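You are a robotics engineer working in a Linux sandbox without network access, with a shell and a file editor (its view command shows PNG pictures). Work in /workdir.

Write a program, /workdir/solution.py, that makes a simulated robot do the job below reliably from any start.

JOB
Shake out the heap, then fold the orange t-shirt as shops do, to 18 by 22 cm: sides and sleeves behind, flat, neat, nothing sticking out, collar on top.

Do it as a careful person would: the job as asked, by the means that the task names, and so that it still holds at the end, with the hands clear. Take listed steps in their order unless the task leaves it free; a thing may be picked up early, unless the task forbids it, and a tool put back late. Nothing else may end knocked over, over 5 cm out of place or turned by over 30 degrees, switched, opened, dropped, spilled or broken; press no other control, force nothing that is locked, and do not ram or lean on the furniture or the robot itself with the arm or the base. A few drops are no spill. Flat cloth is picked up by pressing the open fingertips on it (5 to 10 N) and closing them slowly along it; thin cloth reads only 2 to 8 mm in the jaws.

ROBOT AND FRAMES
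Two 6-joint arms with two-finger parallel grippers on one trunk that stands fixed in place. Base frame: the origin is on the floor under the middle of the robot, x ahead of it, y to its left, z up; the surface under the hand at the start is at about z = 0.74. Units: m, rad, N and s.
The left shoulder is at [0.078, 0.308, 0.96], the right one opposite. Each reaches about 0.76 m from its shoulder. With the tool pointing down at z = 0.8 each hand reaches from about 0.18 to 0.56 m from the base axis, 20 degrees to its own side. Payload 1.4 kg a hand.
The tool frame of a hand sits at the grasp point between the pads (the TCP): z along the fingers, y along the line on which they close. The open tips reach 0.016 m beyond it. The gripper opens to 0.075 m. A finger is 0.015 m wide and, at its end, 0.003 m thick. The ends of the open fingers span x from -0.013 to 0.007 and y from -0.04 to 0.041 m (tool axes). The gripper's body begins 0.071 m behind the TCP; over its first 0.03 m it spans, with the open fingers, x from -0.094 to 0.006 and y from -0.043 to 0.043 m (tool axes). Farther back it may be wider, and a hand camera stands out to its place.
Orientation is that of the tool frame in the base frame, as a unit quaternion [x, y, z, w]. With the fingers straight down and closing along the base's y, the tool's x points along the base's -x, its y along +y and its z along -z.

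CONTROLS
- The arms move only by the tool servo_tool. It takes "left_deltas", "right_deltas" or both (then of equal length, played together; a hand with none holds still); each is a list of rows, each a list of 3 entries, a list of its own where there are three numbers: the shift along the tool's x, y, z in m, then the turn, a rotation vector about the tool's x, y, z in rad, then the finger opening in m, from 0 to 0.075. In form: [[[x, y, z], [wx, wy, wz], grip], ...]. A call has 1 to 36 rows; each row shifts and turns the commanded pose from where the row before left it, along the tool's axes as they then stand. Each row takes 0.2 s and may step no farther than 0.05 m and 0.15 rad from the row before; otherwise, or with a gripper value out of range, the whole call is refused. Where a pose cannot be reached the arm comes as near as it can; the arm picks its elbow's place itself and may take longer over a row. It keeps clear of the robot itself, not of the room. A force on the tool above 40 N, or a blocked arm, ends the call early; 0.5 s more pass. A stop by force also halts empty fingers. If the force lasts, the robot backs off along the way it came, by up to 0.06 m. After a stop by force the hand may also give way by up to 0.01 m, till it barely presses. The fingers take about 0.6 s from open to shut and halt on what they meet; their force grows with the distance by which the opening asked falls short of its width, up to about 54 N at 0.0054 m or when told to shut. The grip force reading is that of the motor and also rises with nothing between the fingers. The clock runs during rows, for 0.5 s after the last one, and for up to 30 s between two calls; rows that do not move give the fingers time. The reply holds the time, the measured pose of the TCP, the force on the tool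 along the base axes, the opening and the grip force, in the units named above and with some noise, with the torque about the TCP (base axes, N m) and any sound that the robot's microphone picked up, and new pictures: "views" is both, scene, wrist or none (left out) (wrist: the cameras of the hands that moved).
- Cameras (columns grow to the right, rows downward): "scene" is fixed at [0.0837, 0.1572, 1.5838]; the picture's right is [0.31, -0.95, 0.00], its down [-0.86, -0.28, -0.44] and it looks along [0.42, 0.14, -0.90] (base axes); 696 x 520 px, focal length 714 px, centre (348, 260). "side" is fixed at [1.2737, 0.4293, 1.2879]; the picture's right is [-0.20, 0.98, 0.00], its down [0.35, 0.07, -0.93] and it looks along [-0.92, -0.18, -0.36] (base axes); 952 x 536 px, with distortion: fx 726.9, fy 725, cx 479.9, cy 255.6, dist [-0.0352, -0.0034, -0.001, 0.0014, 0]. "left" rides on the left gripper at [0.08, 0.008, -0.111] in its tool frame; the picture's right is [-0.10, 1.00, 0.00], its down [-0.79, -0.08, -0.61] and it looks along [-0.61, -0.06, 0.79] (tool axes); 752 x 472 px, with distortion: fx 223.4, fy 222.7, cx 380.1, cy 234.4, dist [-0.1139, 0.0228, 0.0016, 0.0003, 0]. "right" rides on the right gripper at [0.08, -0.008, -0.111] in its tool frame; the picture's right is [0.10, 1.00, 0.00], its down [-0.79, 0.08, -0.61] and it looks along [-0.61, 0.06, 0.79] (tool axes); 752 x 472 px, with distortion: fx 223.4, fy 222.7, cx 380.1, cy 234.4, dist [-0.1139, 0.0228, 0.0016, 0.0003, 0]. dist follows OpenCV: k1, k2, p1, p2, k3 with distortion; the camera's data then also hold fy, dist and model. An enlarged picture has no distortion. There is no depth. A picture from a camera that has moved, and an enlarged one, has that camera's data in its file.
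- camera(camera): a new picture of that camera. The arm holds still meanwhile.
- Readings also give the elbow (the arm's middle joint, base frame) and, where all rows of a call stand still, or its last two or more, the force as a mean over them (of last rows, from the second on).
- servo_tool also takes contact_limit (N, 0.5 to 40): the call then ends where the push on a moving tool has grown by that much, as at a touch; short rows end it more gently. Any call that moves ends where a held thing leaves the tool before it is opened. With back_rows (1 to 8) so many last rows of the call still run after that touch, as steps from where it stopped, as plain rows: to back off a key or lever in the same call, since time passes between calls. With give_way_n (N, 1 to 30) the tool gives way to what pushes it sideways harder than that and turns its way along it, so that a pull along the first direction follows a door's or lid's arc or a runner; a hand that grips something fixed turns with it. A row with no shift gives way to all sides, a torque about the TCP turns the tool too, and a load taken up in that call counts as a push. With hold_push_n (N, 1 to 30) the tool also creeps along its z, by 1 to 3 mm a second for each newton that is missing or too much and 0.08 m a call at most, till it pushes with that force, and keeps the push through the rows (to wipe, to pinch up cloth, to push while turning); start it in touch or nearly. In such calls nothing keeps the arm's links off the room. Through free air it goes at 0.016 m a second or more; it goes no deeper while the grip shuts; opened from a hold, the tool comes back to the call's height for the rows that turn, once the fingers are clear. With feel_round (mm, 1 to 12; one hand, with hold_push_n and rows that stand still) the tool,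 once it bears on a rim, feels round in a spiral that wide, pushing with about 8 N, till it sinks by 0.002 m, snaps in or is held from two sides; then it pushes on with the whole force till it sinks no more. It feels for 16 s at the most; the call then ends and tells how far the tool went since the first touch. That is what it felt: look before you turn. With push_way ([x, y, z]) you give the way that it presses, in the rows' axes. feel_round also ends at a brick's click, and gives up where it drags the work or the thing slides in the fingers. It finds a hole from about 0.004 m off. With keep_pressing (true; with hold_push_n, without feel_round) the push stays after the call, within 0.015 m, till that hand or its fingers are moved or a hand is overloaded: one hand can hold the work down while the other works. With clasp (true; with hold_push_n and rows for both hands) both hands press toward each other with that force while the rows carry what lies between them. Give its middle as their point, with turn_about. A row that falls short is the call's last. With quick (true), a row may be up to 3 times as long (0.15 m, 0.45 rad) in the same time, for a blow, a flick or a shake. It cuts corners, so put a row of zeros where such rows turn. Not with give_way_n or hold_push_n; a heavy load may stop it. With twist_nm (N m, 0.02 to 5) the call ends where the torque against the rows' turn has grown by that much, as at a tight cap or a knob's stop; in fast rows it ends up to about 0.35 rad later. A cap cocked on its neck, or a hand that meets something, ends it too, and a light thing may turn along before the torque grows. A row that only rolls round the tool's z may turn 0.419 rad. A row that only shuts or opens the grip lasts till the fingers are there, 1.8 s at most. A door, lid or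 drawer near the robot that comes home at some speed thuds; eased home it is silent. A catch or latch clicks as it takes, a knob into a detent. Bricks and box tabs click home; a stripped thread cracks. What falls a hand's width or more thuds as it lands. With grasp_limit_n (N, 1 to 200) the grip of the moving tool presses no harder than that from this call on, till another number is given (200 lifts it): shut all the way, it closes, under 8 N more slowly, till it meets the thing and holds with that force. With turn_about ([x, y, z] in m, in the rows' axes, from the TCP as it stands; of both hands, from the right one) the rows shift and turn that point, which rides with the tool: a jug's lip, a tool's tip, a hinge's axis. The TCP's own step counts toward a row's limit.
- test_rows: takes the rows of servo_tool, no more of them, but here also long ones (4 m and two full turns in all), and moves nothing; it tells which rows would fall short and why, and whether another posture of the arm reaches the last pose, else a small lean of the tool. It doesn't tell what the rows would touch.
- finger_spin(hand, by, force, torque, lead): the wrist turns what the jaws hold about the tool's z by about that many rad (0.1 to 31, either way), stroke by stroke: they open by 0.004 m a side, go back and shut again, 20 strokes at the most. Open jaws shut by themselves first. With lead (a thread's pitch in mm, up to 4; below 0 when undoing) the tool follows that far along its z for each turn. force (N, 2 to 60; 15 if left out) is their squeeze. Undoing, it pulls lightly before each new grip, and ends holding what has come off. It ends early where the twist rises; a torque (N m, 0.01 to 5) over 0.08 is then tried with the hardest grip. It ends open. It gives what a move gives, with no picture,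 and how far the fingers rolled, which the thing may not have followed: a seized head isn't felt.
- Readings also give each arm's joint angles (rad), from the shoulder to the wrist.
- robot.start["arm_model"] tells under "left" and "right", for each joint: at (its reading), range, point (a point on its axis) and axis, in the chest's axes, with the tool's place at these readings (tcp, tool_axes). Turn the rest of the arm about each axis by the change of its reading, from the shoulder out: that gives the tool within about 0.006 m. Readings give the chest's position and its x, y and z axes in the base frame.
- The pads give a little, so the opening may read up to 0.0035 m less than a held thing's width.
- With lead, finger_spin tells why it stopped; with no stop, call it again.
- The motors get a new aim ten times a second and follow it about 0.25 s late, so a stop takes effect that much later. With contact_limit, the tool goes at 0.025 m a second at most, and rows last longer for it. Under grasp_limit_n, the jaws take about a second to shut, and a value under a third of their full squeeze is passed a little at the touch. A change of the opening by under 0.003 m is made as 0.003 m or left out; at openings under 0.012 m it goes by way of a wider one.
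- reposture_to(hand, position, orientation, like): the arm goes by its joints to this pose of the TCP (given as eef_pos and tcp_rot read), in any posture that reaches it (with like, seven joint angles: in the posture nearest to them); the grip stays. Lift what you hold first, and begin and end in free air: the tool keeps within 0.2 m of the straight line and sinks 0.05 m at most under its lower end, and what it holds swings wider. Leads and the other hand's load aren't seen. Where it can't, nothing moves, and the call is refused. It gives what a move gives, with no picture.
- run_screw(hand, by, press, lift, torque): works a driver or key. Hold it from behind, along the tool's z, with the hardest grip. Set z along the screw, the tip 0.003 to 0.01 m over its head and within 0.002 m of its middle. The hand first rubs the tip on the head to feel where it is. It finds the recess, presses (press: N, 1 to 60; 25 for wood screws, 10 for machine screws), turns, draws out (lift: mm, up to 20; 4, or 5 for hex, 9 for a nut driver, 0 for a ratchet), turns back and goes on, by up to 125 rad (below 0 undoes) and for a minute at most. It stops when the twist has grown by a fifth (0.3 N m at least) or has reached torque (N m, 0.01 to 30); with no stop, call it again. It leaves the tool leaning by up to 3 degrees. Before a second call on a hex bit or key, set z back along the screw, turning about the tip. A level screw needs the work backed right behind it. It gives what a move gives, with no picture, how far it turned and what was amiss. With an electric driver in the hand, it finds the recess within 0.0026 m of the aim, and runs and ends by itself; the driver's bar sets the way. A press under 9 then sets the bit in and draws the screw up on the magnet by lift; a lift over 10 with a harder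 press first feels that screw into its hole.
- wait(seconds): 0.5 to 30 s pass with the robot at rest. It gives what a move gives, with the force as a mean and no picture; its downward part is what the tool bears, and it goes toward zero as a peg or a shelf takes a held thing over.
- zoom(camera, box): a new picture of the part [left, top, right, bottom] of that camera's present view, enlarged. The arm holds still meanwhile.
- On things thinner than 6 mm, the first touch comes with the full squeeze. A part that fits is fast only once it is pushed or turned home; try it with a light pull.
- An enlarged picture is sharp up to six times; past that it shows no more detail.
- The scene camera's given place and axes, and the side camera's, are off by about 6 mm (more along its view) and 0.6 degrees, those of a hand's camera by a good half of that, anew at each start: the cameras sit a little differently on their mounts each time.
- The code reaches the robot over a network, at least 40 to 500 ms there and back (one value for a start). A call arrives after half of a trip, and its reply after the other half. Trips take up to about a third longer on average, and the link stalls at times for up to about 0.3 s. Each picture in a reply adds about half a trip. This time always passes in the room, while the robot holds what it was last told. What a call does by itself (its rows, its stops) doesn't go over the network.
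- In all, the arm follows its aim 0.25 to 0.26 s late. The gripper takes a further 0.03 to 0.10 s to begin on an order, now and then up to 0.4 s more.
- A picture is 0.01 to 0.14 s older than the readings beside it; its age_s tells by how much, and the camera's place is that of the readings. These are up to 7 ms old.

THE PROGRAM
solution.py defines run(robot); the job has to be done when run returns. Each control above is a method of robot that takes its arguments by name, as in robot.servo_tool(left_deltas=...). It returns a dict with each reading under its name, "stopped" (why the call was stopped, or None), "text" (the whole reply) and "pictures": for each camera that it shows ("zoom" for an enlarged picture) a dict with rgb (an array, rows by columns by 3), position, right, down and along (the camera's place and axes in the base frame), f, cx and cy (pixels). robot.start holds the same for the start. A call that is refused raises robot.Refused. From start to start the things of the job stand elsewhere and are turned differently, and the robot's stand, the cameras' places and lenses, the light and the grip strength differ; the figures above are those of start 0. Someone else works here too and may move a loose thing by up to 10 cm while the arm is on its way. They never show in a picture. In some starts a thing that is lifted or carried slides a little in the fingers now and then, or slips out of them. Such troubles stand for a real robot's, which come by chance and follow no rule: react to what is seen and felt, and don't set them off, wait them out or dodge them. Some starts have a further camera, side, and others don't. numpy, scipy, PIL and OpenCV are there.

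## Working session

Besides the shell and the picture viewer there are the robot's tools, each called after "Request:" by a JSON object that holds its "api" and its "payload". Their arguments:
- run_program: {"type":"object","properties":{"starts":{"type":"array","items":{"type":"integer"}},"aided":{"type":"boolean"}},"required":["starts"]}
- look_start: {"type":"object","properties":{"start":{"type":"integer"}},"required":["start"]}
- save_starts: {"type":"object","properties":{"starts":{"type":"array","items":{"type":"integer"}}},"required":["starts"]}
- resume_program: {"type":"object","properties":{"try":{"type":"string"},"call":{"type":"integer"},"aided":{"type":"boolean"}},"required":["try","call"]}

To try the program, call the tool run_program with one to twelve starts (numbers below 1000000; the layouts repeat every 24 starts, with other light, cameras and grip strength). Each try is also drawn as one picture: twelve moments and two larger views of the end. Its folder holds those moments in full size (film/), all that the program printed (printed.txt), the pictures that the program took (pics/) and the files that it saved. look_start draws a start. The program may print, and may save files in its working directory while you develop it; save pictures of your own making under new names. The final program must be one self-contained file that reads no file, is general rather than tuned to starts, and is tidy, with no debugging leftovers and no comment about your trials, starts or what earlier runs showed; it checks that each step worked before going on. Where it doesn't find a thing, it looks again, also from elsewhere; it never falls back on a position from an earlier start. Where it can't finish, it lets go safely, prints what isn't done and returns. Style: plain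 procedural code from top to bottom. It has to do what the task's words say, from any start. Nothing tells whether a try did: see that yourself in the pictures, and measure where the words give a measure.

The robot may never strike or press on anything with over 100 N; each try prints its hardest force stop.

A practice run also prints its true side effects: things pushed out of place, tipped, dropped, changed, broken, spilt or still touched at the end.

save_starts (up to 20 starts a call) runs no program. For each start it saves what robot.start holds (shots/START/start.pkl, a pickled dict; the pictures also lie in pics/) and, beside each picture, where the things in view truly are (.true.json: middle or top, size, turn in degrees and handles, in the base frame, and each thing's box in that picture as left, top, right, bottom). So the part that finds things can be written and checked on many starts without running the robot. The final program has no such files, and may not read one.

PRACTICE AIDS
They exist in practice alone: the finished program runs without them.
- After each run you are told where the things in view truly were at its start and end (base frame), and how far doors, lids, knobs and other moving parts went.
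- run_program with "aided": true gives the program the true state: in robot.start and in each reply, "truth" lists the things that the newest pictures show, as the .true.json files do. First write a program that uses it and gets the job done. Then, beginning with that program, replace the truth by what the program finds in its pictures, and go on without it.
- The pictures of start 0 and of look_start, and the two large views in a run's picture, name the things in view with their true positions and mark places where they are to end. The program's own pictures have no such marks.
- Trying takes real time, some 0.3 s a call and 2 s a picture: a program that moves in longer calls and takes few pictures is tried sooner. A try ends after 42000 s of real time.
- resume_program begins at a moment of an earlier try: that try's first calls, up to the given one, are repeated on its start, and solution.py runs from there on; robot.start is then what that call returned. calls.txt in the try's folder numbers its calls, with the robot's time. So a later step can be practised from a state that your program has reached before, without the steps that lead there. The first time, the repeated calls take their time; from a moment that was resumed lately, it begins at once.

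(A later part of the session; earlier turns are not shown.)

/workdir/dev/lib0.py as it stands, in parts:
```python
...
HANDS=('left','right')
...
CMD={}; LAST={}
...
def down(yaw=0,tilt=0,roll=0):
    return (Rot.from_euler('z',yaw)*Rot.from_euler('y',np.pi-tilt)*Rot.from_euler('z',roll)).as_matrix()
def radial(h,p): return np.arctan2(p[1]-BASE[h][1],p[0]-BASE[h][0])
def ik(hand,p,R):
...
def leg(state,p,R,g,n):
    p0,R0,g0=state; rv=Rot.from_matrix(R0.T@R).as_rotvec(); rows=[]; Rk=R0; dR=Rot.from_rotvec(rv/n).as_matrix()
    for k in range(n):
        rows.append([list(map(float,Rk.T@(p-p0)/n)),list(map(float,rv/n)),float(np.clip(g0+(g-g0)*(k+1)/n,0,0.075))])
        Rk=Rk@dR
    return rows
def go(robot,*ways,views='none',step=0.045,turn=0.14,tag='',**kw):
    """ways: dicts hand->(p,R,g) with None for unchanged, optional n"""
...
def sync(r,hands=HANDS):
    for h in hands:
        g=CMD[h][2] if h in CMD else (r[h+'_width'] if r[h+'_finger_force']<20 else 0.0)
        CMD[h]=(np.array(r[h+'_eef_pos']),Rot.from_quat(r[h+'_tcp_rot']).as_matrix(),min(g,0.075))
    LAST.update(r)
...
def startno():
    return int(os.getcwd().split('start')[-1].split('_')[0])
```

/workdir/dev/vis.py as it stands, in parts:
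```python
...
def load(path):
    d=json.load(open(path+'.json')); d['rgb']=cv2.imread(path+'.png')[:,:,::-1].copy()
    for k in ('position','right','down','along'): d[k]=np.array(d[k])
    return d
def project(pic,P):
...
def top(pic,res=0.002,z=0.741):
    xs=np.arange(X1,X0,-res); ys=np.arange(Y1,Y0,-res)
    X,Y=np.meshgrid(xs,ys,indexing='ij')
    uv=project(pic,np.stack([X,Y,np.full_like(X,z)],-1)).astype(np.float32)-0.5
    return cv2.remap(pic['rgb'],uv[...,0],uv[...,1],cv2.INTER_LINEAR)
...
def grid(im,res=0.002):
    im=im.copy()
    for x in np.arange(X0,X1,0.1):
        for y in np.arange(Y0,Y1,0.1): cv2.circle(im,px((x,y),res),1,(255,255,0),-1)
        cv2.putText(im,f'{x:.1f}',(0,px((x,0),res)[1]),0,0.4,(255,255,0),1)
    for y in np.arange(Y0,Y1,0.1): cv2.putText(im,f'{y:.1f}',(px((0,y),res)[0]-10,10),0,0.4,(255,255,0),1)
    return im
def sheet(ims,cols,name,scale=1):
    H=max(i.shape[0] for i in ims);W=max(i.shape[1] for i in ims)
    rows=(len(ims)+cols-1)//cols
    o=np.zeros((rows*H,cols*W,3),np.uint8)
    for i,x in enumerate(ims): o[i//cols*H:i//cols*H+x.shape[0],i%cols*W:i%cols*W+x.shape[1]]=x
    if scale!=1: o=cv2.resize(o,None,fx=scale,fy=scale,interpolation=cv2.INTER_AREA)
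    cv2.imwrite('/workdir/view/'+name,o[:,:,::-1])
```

View /workdir/view/a.png

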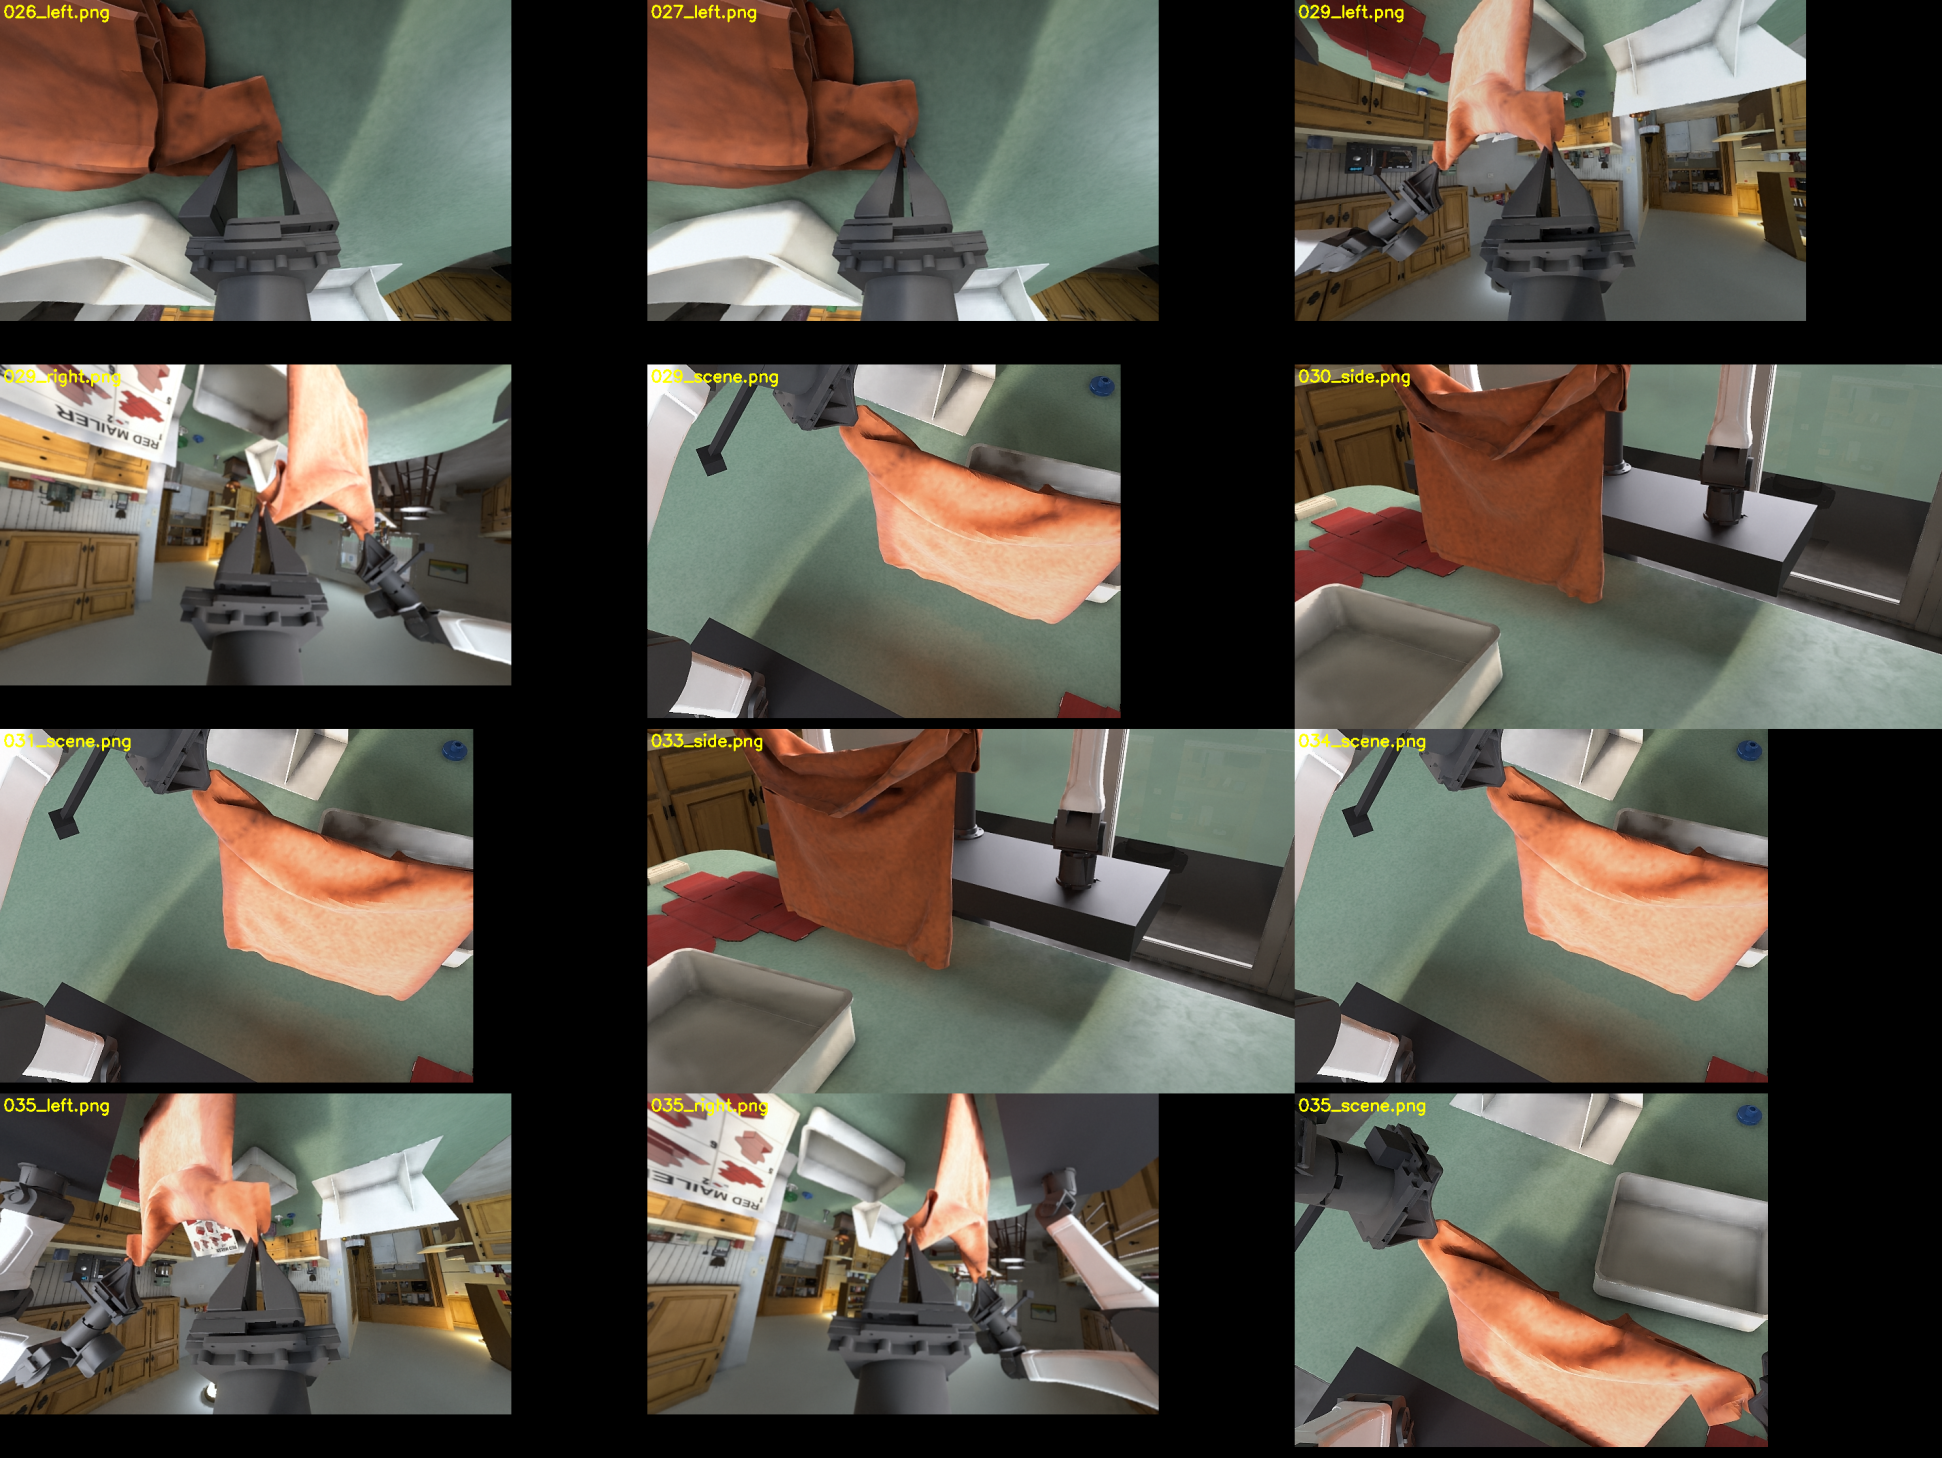

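View /workdir/view/b.png

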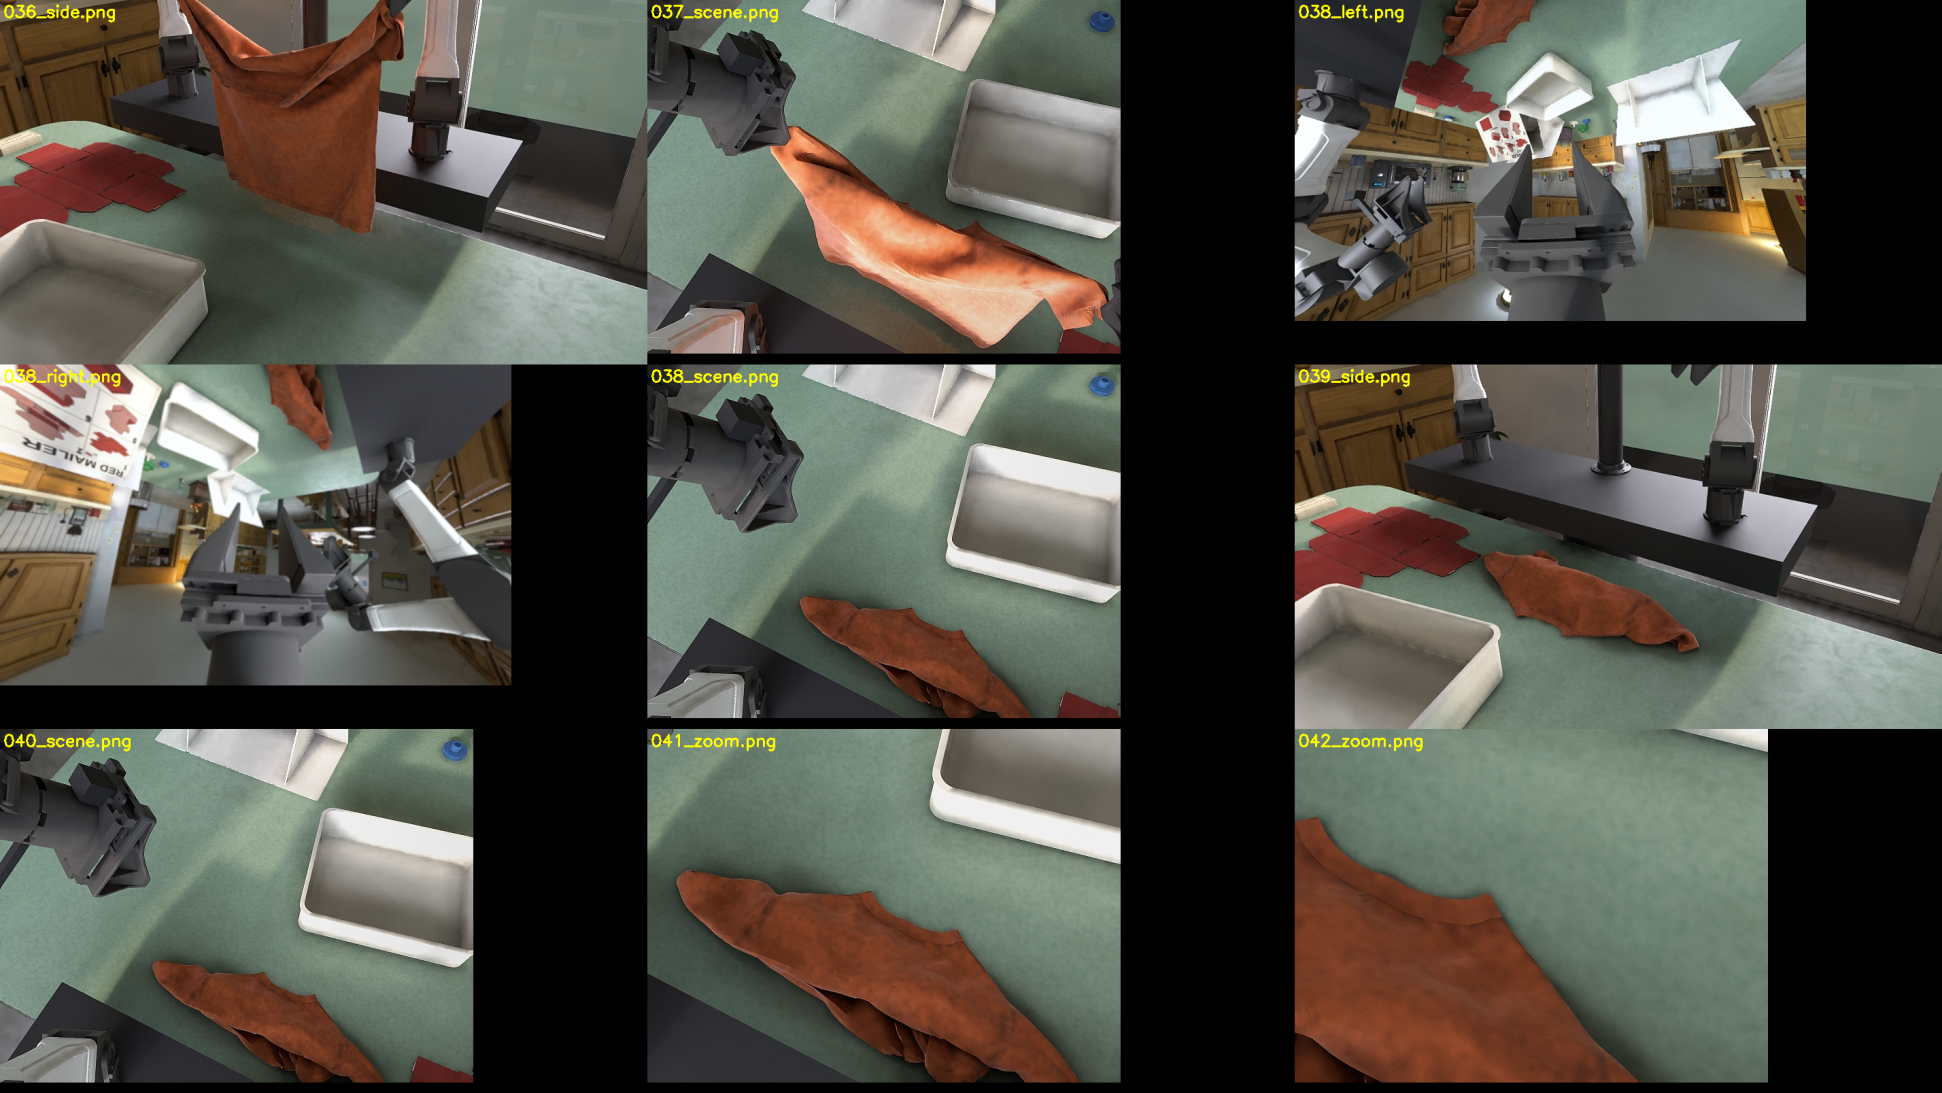

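```bash
cd /workdir/dev; cat > calib0.py <<'E'
from vis import *
from scipy.spatial.transform import Rotation as Rot
from scipy.optimize import least_squares
np.set_printoptions(precision=3,suppress=True,linewidth=150)
# boxes of the flat mailer parts (true cameras) against projected part rectangles
def turned(pic,rv):
    R=Rot.from_rotvec(rv).as_matrix(); d=dict(pic)
    for k in ('right','down','along'): d[k]=R@pic[k]
    return d
for i in range(24):
    s=pickle.load(open(f'/workdir/shots/{i}/start.pkl','rb')); out=[]
    for cam in ('left','right','scene'):
        pic=s['pictures'][cam]; H,W=pic['rgb'].shape[:2]
        T=json.load(open(f'/workdir/shots/{i}/pics/000_{cam}.true.json'))['things']
        P=[];U=[]
        for t in T:
            if 'box' in t and 'mailer' in t['name'] and min(t['box'][:2])>0 and t['box'][2]<W and t['box'][3]<H:
                P.append(t['centre']); U.append([(t['box'][0]+t['box'][2])/2,(t['box'][1]+t['box'][3])/2])
        if len(P)>2:
            e=project(pic,np.array(P))-np.array(U)
            out.append(f'{cam} n{len(P)} {np.median(e,0)}')
    print(i,*out)
E
python3 calib0.py; ls ../runs/005_start1/pics | grep png | tr '\n' ' '; python3 - <<'E'
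from vis import *
import glob
fs=[f for f in sorted(glob.glob('../runs/005_start1/pics/*.png')) if 'side' not in f and 'scene' not in f]
S=top(load('../runs/005_start1/pics/001_scene'))
ims=[]
for f in fs:
    p=load(f[:-4])
    if p['position'][2]<0.9: continue
    a=top(p); e=cv2.Canny(S,60,150)>0; a[e]=(255,255,0); a=grid(a); cv2.putText(a,f.split('/')[-1],(5,45),0,0.8,(255,0,255),2); ims.append(a)
sheet(ims[:12],4,'a.png',0.8)
E
```

```text
0 left n6 [ 4.086 -7.6  ] right n7 [10.124 -2.626]
1 left n3 [-19.576   8.971] right n5 [-13.089   7.479]
2 left n5 [-5.016  3.706] right n7 [6.586 6.019]
3 left n4 [ 8.616 14.404] right n7 [-7.669 12.039]
4 left n9 [0.643 2.715] right n7 [2.173 4.925] scene n13 [-4.555 15.648]
5 left n7 [2.891 4.952] right n8 [14.201  4.972]
6 left n4 [ -8.714 -18.889] right n5 [13.499  5.157] scene n4 [ 20.002 -10.047]
7 left n6 [17.995 17.138] right n8 [10.753 16.311]
8 left n4 [-25.149 -17.936] right n5 [ 3.164 10.705]
9 left n5 [-9.072  1.266] right n6 [24.325  6.981]
10 left n8 [-15.048   1.035] right n9 [ -0.189 -16.717] scene n6 [-13.232  -6.476]
11 left n3 [1.329 5.839] right n7 [-6.464  0.841] scene n11 [-8.429  5.02 ]
12 left n5 [18.18  11.965] right n6 [ 3.402 17.614]
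13 left n4 [ 1.595 -8.474] right n4 [-12.505   2.802]
14 right n4 [  2.015 -11.858]
15 right n6 [-14.002  -4.262]
16 right n4 [-9.965 12.103]
17 right n6 [9.748 6.695] scene n3 [ 2.752 10.139]
18 left n4 [10.493 -5.027] right n6 [2.472 4.053]
19 left n5 [-11.98  -15.874] right n6 [10.755 -5.434]
20 right n3 [-4.174 12.684] scene n3 [ 4.299 -8.448]
21 left n4 [-15.086   6.048] right n4 [-9.744 14.328]
22 right n4 [-8.548 11.975]
23 right n9 [-18.93    7.238]
000_left.png 000_right.png 000_scene.png 000_side.png 001_left.png 001_right.png 001_scene.png 002_right.png 002_scene.png 007_right.png 011_side.png 013_right.png 013_scene.png 018_right.png 022_side.png 024_right.png 024_scene.png 029_right.png 033_side.png 035_left.png 035_scene.png 040_left.png 044_side.png 046_left.png 046_scene.png 051_left.png 055_side.png 057_left.png 057_scene.png 058_zoom.png 
```

View /workdir/view/a.png

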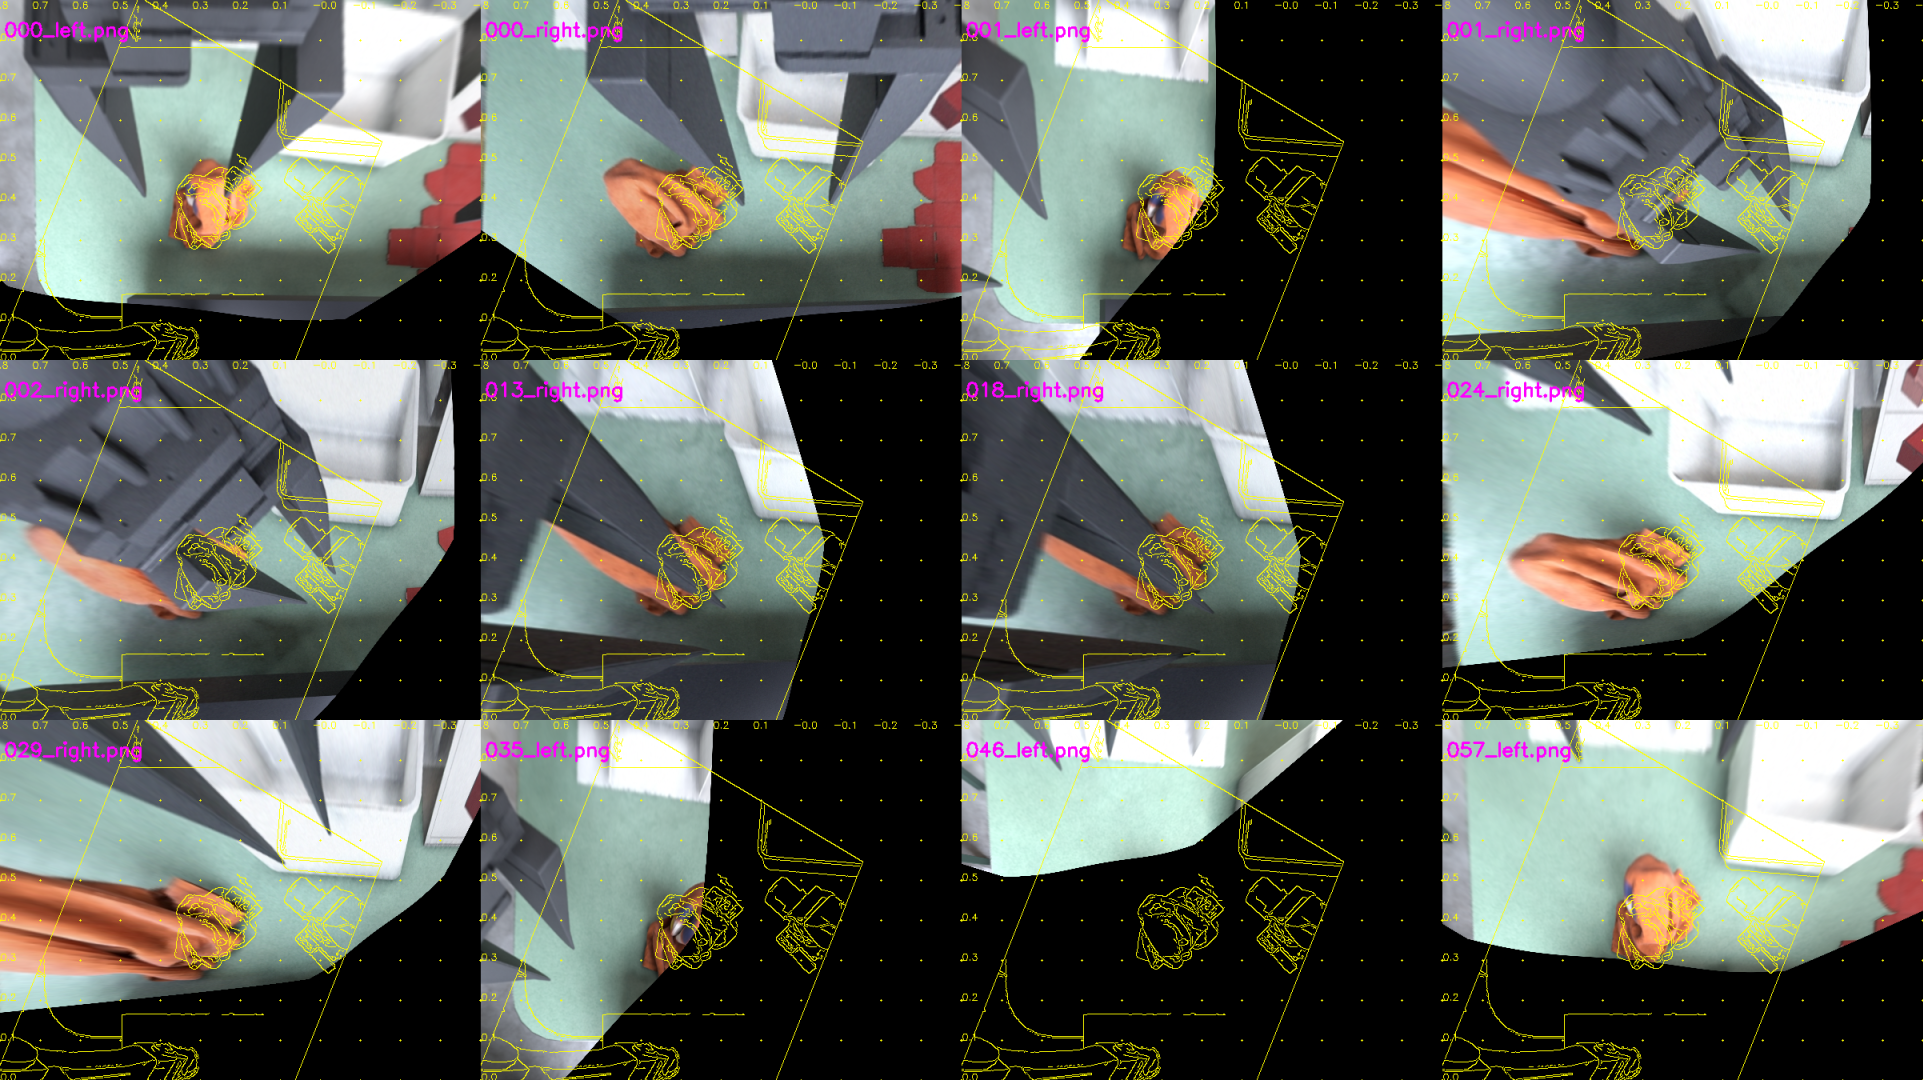

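```bash
cd /workdir/dev; cat > exp4.py <<'E'
def safe(robot,tg,views='wrist'):
    # interpolate with a pitch repair so that every row is reachable
    n=max(max(np.linalg.norm(p-CMD[h][0])/0.04,Rot.from_matrix(CMD[h][1].T@R).magnitude()/0.12) for h,(p,R) in tg.items()); n=int(n)+1
    ways=[]
    for k in range(1,n+1):
        w={}
        for h,(p,R) in tg.items():
            pk=CMD[h][0]+(p-CMD[h][0])*k/n
            Rk=CMD[h][1]@Rot.from_rotvec(Rot.from_matrix(CMD[h][1].T@R).as_rotvec()*k/n).as_matrix()
            az=radial(h,pk); ax=np.array([np.sin(az),-np.cos(az),0])
            for a in np.arange(0,1.5,0.02):
                R2=Rot.from_rotvec(ax*a).as_matrix()@Rk
                if ik(h,pk,R2)[0]>0.03: break
            else: print('no repair',h,pk); R2=Rk
            w[h]=(pk,R2,0.075)
        ways.append(w)
    return go(robot,*ways,views=views)
def run(robot):
    s=robot.start; sync(s); n=startno()
    L=[(0.30,0.40,0.98,0,0),(0.30,0.30,0.98,-1.57,0),(0.42,0.45,0.93,-1.57,0),(0.50,0.40,0.90,-1.57,0),(0.30,0.45,0.93,1.0,0),(0.36,0.32,1.1,0,0.5),(0.40,0.15,0.93,0,0),(0.3,0.2,0.93,-0.8,0),(0.5,0.3,0.92,0,0.3),(0.3,0.33,1.2,-1.57,0.0),(0.27,0.5,1.05,-0.8,0.2),(0.30,0.40,0.98,0,0)]
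    Rr=[(0.30,-0.10,0.98,0,0),(0.30,-0.05,0.98,1.57,0),(0.42,-0.1,0.90,1.57,0),(0.28,0.05,0.88,1.57,0.3),(0.30,-0.25,0.93,0,0),(0.36,-0.15,1.1,0.5,0.5),(0.30,-0.2,0.85,1.57,0),(0.3,-0.1,0.85,0.8,0),(0.36,0.0,0.92,0.8,0.3),(0.3,-0.1,1.2,1.57,0.0),(0.3,-0.1,1.05,2.0,0.2),(0.30,-0.10,0.98,0,0)]
    log=[]
    for a,b in zip(L,Rr):
        r=safe(robot,{'left':(np.array(a[:3]),down(a[3],a[4])),'right':(np.array(b[:3]),down(b[3],b[4]))},views='both')
        if max(np.linalg.norm(np.array(r[h+'_eef_pos'])-CMD[h][0]) for h in HANDS)>0.02: print(r['text']); sync(r)
        log.append(r)
    log.append(robot.camera(camera='side'))
    pickle.dump((s,log),open('cal.pkl','wb'))
    if n==1:
        for h,y in (('left',0.3),('left',0.12),('left',0.55),('right',0.0),('right',-0.1)):
          for yaw,tilt in ((0,0),(0,-0.5),(1.57 if h=='right' else -1.57,0),(1.57 if h=='right' else -1.57,0.4)):
            for z in (0.757,0.85,0.9):
                st=CMD[h]; R=down(yaw,tilt)
                rows=leg(st,np.array([0.34,y,z]),R,0.04,1); rows+=leg((np.array([0.34,y,z]),R,0.04),np.array([0.08,y,z]),R,0.04,26)
                t=robot.test_rows(**{h+'_deltas':rows})
                print(h,y,yaw,tilt,z,'|',t['text'][:300].replace('\n',' / '))
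E
cat lib0.py exp4.py > ../solution.py
```

```text
(no output)
```

Request:
{"api": "run_program", "payload": {"starts": [1,2,3,6,7,11,16,20], "aided": false}}

```text
start 1: the program ran to its end; ended at 57 s after 73 calls; force stops 0; side effects: none; picture: runs/007_start1/film.png
truly, at the start (base frame, m): orange t-shirt middle [0.373, 0.269, 0.772], its own corners (two of the hem, then the upper outer ends) [[0.294, 0.265, 0.741], [0.366, 0.274, 0.741], [0.422, 0.171, 0.741], [0.318, 0.346, 0.741]], the middle of its top edge [0.457, 0.247, 0.745], 21% lying open; red mailer left inner wall middle [0.29, -0.258, 0.741], turned to 0.0 degrees (shut 90.0, open 0.0); red mailer left wall top middle [0.29, -0.293, 0.741], turned to 0.0 degrees (shut 90.0, open 0.0); red mailer left outer wall middle [0.29, -0.329, 0.741], turned to -0.0 degrees (shut 90.0, open 0.0); enamel basin middle [0.627, -0.062, 0.78], turned -95.0 degrees; red mailer left front ear middle [0.205, -0.341, 0.741], turned to -0.0 degrees (shut 90.0, open 0.0); red mailer left back ear middle [0.375, -0.341, 0.741], turned to 0.0 degrees (shut 90.0, open 0.0)
truly, at the end (base frame, m): orange t-shirt middle [0.373, 0.269, 0.772], its own corners (two of the hem, then the upper outer ends) [[0.294, 0.265, 0.741], [0.366, 0.274, 0.741], [0.422, 0.171, 0.741], [0.318, 0.346, 0.741]], the middle of its top edge [0.457, 0.247, 0.745], 21% lying open; red mailer left inner wall middle [0.29, -0.258, 0.741], turned to 0.0 degrees (shut 90.0, open 0.0); red mailer left wall top middle [0.29, -0.293, 0.741], turned to 0.0 degrees (shut 90.0, open 0.0); red mailer left outer wall middle [0.29, -0.329, 0.741], turned to -0.0 degrees (shut 90.0, open 0.0); red mailer left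 back ear middle [0.375, -0.341, 0.741], turned to 0.0 degrees (shut 90.0, open 0.0); red mailer left front ear middle [0.205, -0.341, 0.741], turned to -0.0 degrees (shut 90.0, open 0.0); red mailer left lid wing middle [0.461, -0.349, 0.741], turned to 0.0 degrees (shut 90.0, open 0.0); enamel basin middle [0.627, -0.062, 0.78], turned -95.0 degrees; red mailer middle [0.29, -0.45, 0.741], turned -90.0 degrees; red mailer back wall middle [0.377, -0.45, 0.741], turned to -0.0 degrees (shut 90.0, open 0.0); red mailer front wall middle [0.204, -0.45, 0.741], turned to 0.0 degrees (shut 90.0, open 0.0)
truly, parts that move: red mailer left inner wall turns from 90 (shut) to 0 (open) degrees: 0 at the start, 0 to 0 on the way, 0 at the end; red mailer left wall top turns from 90 (shut) to 0 (open) degrees: 0 at the start, 0 to 0 on the way, 0 at the end; red mailer left outer wall turns from 90 (shut) to 0 (open) degrees: -0 at the start, -0 to -0 on the way, -0 at the end; red mailer left front ear turns from 90 (shut) to 0 (open) degrees: -0 at the start, -0 to -0 on the way, -0 at the end; red mailer left back ear turns from 90 (shut) to 0 (open) degrees: 0 at the start, 0 to 0 on the way, 0 at the end; red mailer left lid wing turns from 90 (shut) to 0 (open) degrees: 0 at the start, 0 to 0 on the way, 0 at the end; red mailer back wall turns from 90 (shut) to 0 (open) degrees: -0 at the start, -0 to -0 on the way, -0 at the end; red mailer front wall turns from 90 (shut) to 0 (open) degrees: 0 at the start, 0 to 0 on the way, 0 at the end
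9 m and 0.0 rad; no clear posture reaches the last pose from here)
right 0.0 1.57 0.4 0.9 | every row is in reach
right -0.1 0 0 0.757 | right hand would fall short: row 19, 20, 21, 22, 23, 24, 25, 26, 27 (row 19: the arm would meet the robot's body; short by 0.011 m and 0.0 rad; no clear posture reaches the last pose from here)
right -0.1 0 0 0.85 | right hand would fall short: row 19, 20, 21, 22, 23, 24, 25, 26, 27 (row 19: the arm would meet the robot's body; short by 0.012 m and 0.0 rad; no clear posture reaches the last pose from here)
right -0.1 0 0 0.9 | every row is in reach
right -0.1 0 -0.5 0.757 | right hand would fall short: row 21, 22, 23, 24, 25, 26, 27 (row 21: the arm would meet the robot's body; short by 0.012 m and 0.0 rad; no clear posture reaches the last pose from here)
right -0.1 0 -0.5 0.85 | right hand would fall short: row 18, 19, 20, 21, 22, 23, 24, 25, 26, 27 (row 18: the arm would meet the robot's body; short by 0.009 m and 0.0 rad; no clear posture reaches the last pose from here)
right -0.1 0 -0.5 0.9 | right hand would fall short: row 1, 2, 3 (row 1: joint 4 at its end (1 is at the shoulder); short by 0.021 m and 0.122 rad; another posture of the arm reaches the last pose)
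right -0.1 1.57 0 0.757 | right hand would fall short: row 13, 14, 15, 16, 17, 18, 19, 20, 21, 22, 23, 24, 25, 26, 27 (row 13: the arm would meet the robot's body; short by 0.007 m and 0.0 rad; no clear posture reaches the last pose from here)
right -0.1 1.57 0 0.85 | right hand would fall short: row 15, 16, 17, 18, 19, 20, 21, 22, 23, 24, 25, 26, 27 (row 15: the arm would meet the robot's body; short by 0.009 m and 0.0 rad; no clear posture reaches the last pose from here)
right -0.1 1.57 0 0.9 | every row is in reach
right -0.1 1.57 0.4 0.757 | right hand would fall short: row 13, 14, 15, 16, 17, 18, 19, 20, 21, 22, 23, 24, 25, 26, 27 (row 13: the arm would meet the robot's body; short by 0.007 m and 0.0 rad; no clear posture reaches the last pose from here)
right -0.1 1.57 0.4 0.85 | right hand would fall short: row 15, 16, 17, 18, 19, 20, 21, 22, 23, 24, 25, 26, 27 (row 15: the arm would meet the robot's body; short by 0.009 m and 0.0 rad; no clear posture reaches the last pose from here)
right -0.1 1.57 0.4 0.9 | right hand would fall short: row 27 (row 27: the arm would meet the robot's body; short by 0.004 m and 0.0 rad; no clear posture reaches the last pose from here; it does with the tool turned by [-0.192, -0.175, -0.07] rad about the base axes)

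start 2: the program ran to its end; ended at 35 s after 13 calls; force stops 0; side effects: none; picture: runs/007_start2/film.png
truly, at the start (base frame, m): orange t-shirt middle [0.373, 0.369, 0.772], its own corners (two of the hem, then the upper outer ends) [[0.294, 0.365, 0.741], [0.366, 0.374, 0.741], [0.422, 0.271, 0.741], [0.318, 0.446, 0.741]], the middle of its top edge [0.457, 0.347, 0.745], 21% lying open; red mailer left inner wall middle [0.29, -0.158, 0.741], turned to 0.0 degrees (shut 90.0, open 0.0); red mailer left wall top middle [0.29, -0.193, 0.741], turned to 0.0 degrees (shut 90.0, open 0.0); red mailer left outer wall middle [0.29, -0.229, 0.741], turned to -0.0 degrees (shut 90.0, open 0.0); red mailer left front ear middle [0.205, -0.241, 0.741], turned to -0.0 degrees (shut 90.0, open 0.0); red mailer left back ear middle [0.375, -0.241, 0.741], turned to 0.0 degrees (shut 90.0, open 0.0); enamel basin middle [0.61, 0.02, 0.78], turned -79.0 degrees; red mailer left lid wing middle [0.461, -0.249, 0.741], turned to 0.0 degrees (shut 90.0, open 0.0); red mailer middle [0.29, -0.35, 0.741], turned -90.0 degrees; red mailer front wall middle [0.204, -0.35, 0.741], turned to 0.0 degrees (shut 90.0, open 0.0)
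truly, at the end (base frame, m): orange t-shirt middle [0.373, 0.369, 0.772], its own corners (two of the hem, then the upper outer ends) [[0.294, 0.365, 0.741], [0.366, 0.374, 0.741], [0.422, 0.271, 0.741], [0.318, 0.446, 0.741]], the middle of its top edge [0.457, 0.347, 0.745], 21% lying open; red mailer left inner wall middle [0.29, -0.158, 0.741], turned to 0.0 degrees (shut 90.0, open 0.0); red mailer left wall top middle [0.29, -0.193, 0.741], turned to 0.0 degrees (shut 90.0, open 0.0); red mailer left outer wall middle [0.29, -0.229, 0.741], turned to -0.0 degrees (shut 90.0, open 0.0); red mailer left back ear middle [0.375, -0.241, 0.741], turned to 0.0 degrees (shut 90.0, open 0.0); red mailer left front ear middle [0.205, -0.241, 0.741], turned to -0.0 degrees (shut 90.0, open 0.0); red mailer left lid wing middle [0.461, -0.249, 0.741], turned to 0.0 degrees (shut 90.0, open 0.0); red mailer middle [0.29, -0.35, 0.741], turned -90.0 degrees; red mailer back wall middle [0.377, -0.35, 0.741], turned to -0.0 degrees (shut 90.0, open 0.0); red mailer front wall middle [0.204, -0.35, 0.741], turned to 0.0 degrees (shut 90.0, open 0.0); red mailer lid middle [0.461, -0.35, 0.741], turned to -0.0 degrees (shut 90.0, open 0.0); enamel basin middle [0.61, 0.02, 0.78], turned -79.0 degrees; red mailer tuck flap middle [0.543, -0.35, 0.741], turned to -0.0 degrees (shut 90.0, open 0.0); red mailer right back ear middle [0.375, -0.459, 0.741], turned to 0.0 degrees (shut 90.0, open 0.0); red mailer right front ear middle [0.205, -0.459, 0.741], turned to -0.0 degrees (shut 90.0, open 0.0); red mailer right outer wall middle [0.29, -0.471, 0.741], turned to -0.0 degrees (shut 90.0, open 0.0)
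truly, parts that move: red mailer left inner wall turns from 90 (shut) to 0 (open) degrees: 0 at the start, 0 to 0 on the way, 0 at the end; red mailer left wall top turns from 90 (shut) to 0 (open) degrees: 0 at the start, 0 to 0 on the way, 0 at the end; red mailer left outer wall turns from 90 (shut) to 0 (open) degrees: -0 at the start, -0 to -0 on the way, -0 at the end; red mailer left front ear turns from 90 (shut) to 0 (open) degrees: -0 at the start, -0 to -0 on the way, -0 at the end; red mailer left back ear turns from 90 (shut) to 0 (open) degrees: 0 at the start, 0 to 0 on the way, 0 at the end; red mailer left lid wing turns from 90 (shut) to 0 (open) degrees: 0 at the start, 0 to 0 on the way, 0 at the end; red mailer front wall turns from 90 (shut) to 0 (open) degrees: 0 at the start, 0 to 0 on the way, 0 at the end; red mailer back wall turns from 90 (shut) to 0 (open) degrees: -0 at the start, -0 to -0 on the way, -0 at the end
[] rows 5 t 6.6 real 6.9  
     left [0.42 0.45 0.93] err [-0.0013  0.0012  0.002 ] [ 0.003 -0.006 -0.004] F [-4.3, -1.6, -1.1] 0.075 0.0
     right [ 0.42 -0.1   0.9 ] err [-0.0031 -0.0022  0.0012] [ 0.001 -0.001 -0.002] F [-5.0, -2.9, -1.2] 0.075 0.0
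[] rows 6 t 8.5 real 6.6  
     left [0.5 0.4 0.9] err [-0.0008  0.002  -0.0001] [ 0.001 -0.004 -0.002] F [-4.9, 0.0, -0.9] 0.075 0.0
     right [0.28 0.05 0.88] err [ 0.0004 -0.0013 -0.0028] [-0.008 -0.     0.002] F [-1.4, -1.9, -0.1] 0.075 0.0
[] rows 22 t 13.6 real 13.2  
     left [0.3  0.45 0.93] err [ 0.0001 -0.0008  0.0004] [ 0.001  0.007 -0.01 ] F [1.2, 1.3, 0.5] 0.075 0.0
     right [ 0.3  -0.25  0.93] err [-0.0009 -0.0003 -0.0014] [0.004 0.006 0.008] F [2.0, 0.6, -0.9] 0.075 0.1
[] rows 10 t 16.3 real 8.6  
     left [0.36 0.32 1.1 ] err [ 0.0014  0.0018 -0.0021] [0.001 0.001 0.004] F [-0.2, 0.7, -2.3] 0.075 0.0
     right [ 0.36 -0.15  1.1 ] err [ 0.0009 -0.0048  0.0011] [ 0.007  0.006 -0.008] F [-2.2, -1.6, -3.4] 0.075 0.0
[] rows 10 t 18.9 real 7.5  
     left [0.4  0.15 0.93] err [-0.0005  0.003   0.0017] [ 0.004 -0.008 -0.004] F [-1.9, -0.1, -0.1] 0.075 0.1
     right [ 0.3  -0.2   0.85] err [ 0.0003 -0.0011  0.0012] [ 0.013 -0.001 -0.011] F [-2.2, -0.6, 0.7] 0.075 0.1
[] rows 7 t 21.1 real 7.2  
     left [0.3  0.2  0.93] err [-0.0015  0.0012 -0.0005] [0.007 0.01  0.003] F [2.0, -1.0, 0.4] 0.075 0.1
     right [ 0.3  -0.1   0.85] err [ 0.0009 -0.0012  0.0004] [ 0.01  -0.004 -0.001] F [-1.5, -2.1, 0.8] 0.075 0.0
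[] rows 8 t 23.4 real 7.5  
     left [0.5  0.3  0.92] err [-0.0022 -0.0008  0.0008] [-0.     0.001 -0.01 ] F [-4.6, -0.6, -2.3] 0.075 0.1
     right [0.36 0.   0.92] err [ 0.0013 -0.0032 -0.0011] [0.002 0.004 0.005] F [-2.6, -2.3, -1.7] 0.075 0.0
[] rows 17 t 27.6 real 10.5  
     left [0.3  0.33 1.2 ] err [-0.0014  0.0007  0.0006] [-0.006 -0.     0.003] F [-0.4, -0.1, 0.7] 0.075 0.2
     right [ 0.3 -0.1  1.2] err [ 0.0008 -0.0022 -0.0022] [ 0.001  0.006 -0.008] F [1.3, 2.2, 4.1] 0.075 0.2
[] rows 9 t 30.3 real 8.2  
     left [0.27 0.5  1.05] err [-0.0012  0.0021  0.0015] [ 0.01  -0.001 -0.009] F [-1.3, -3.3, -3.2] 0.075 0.1
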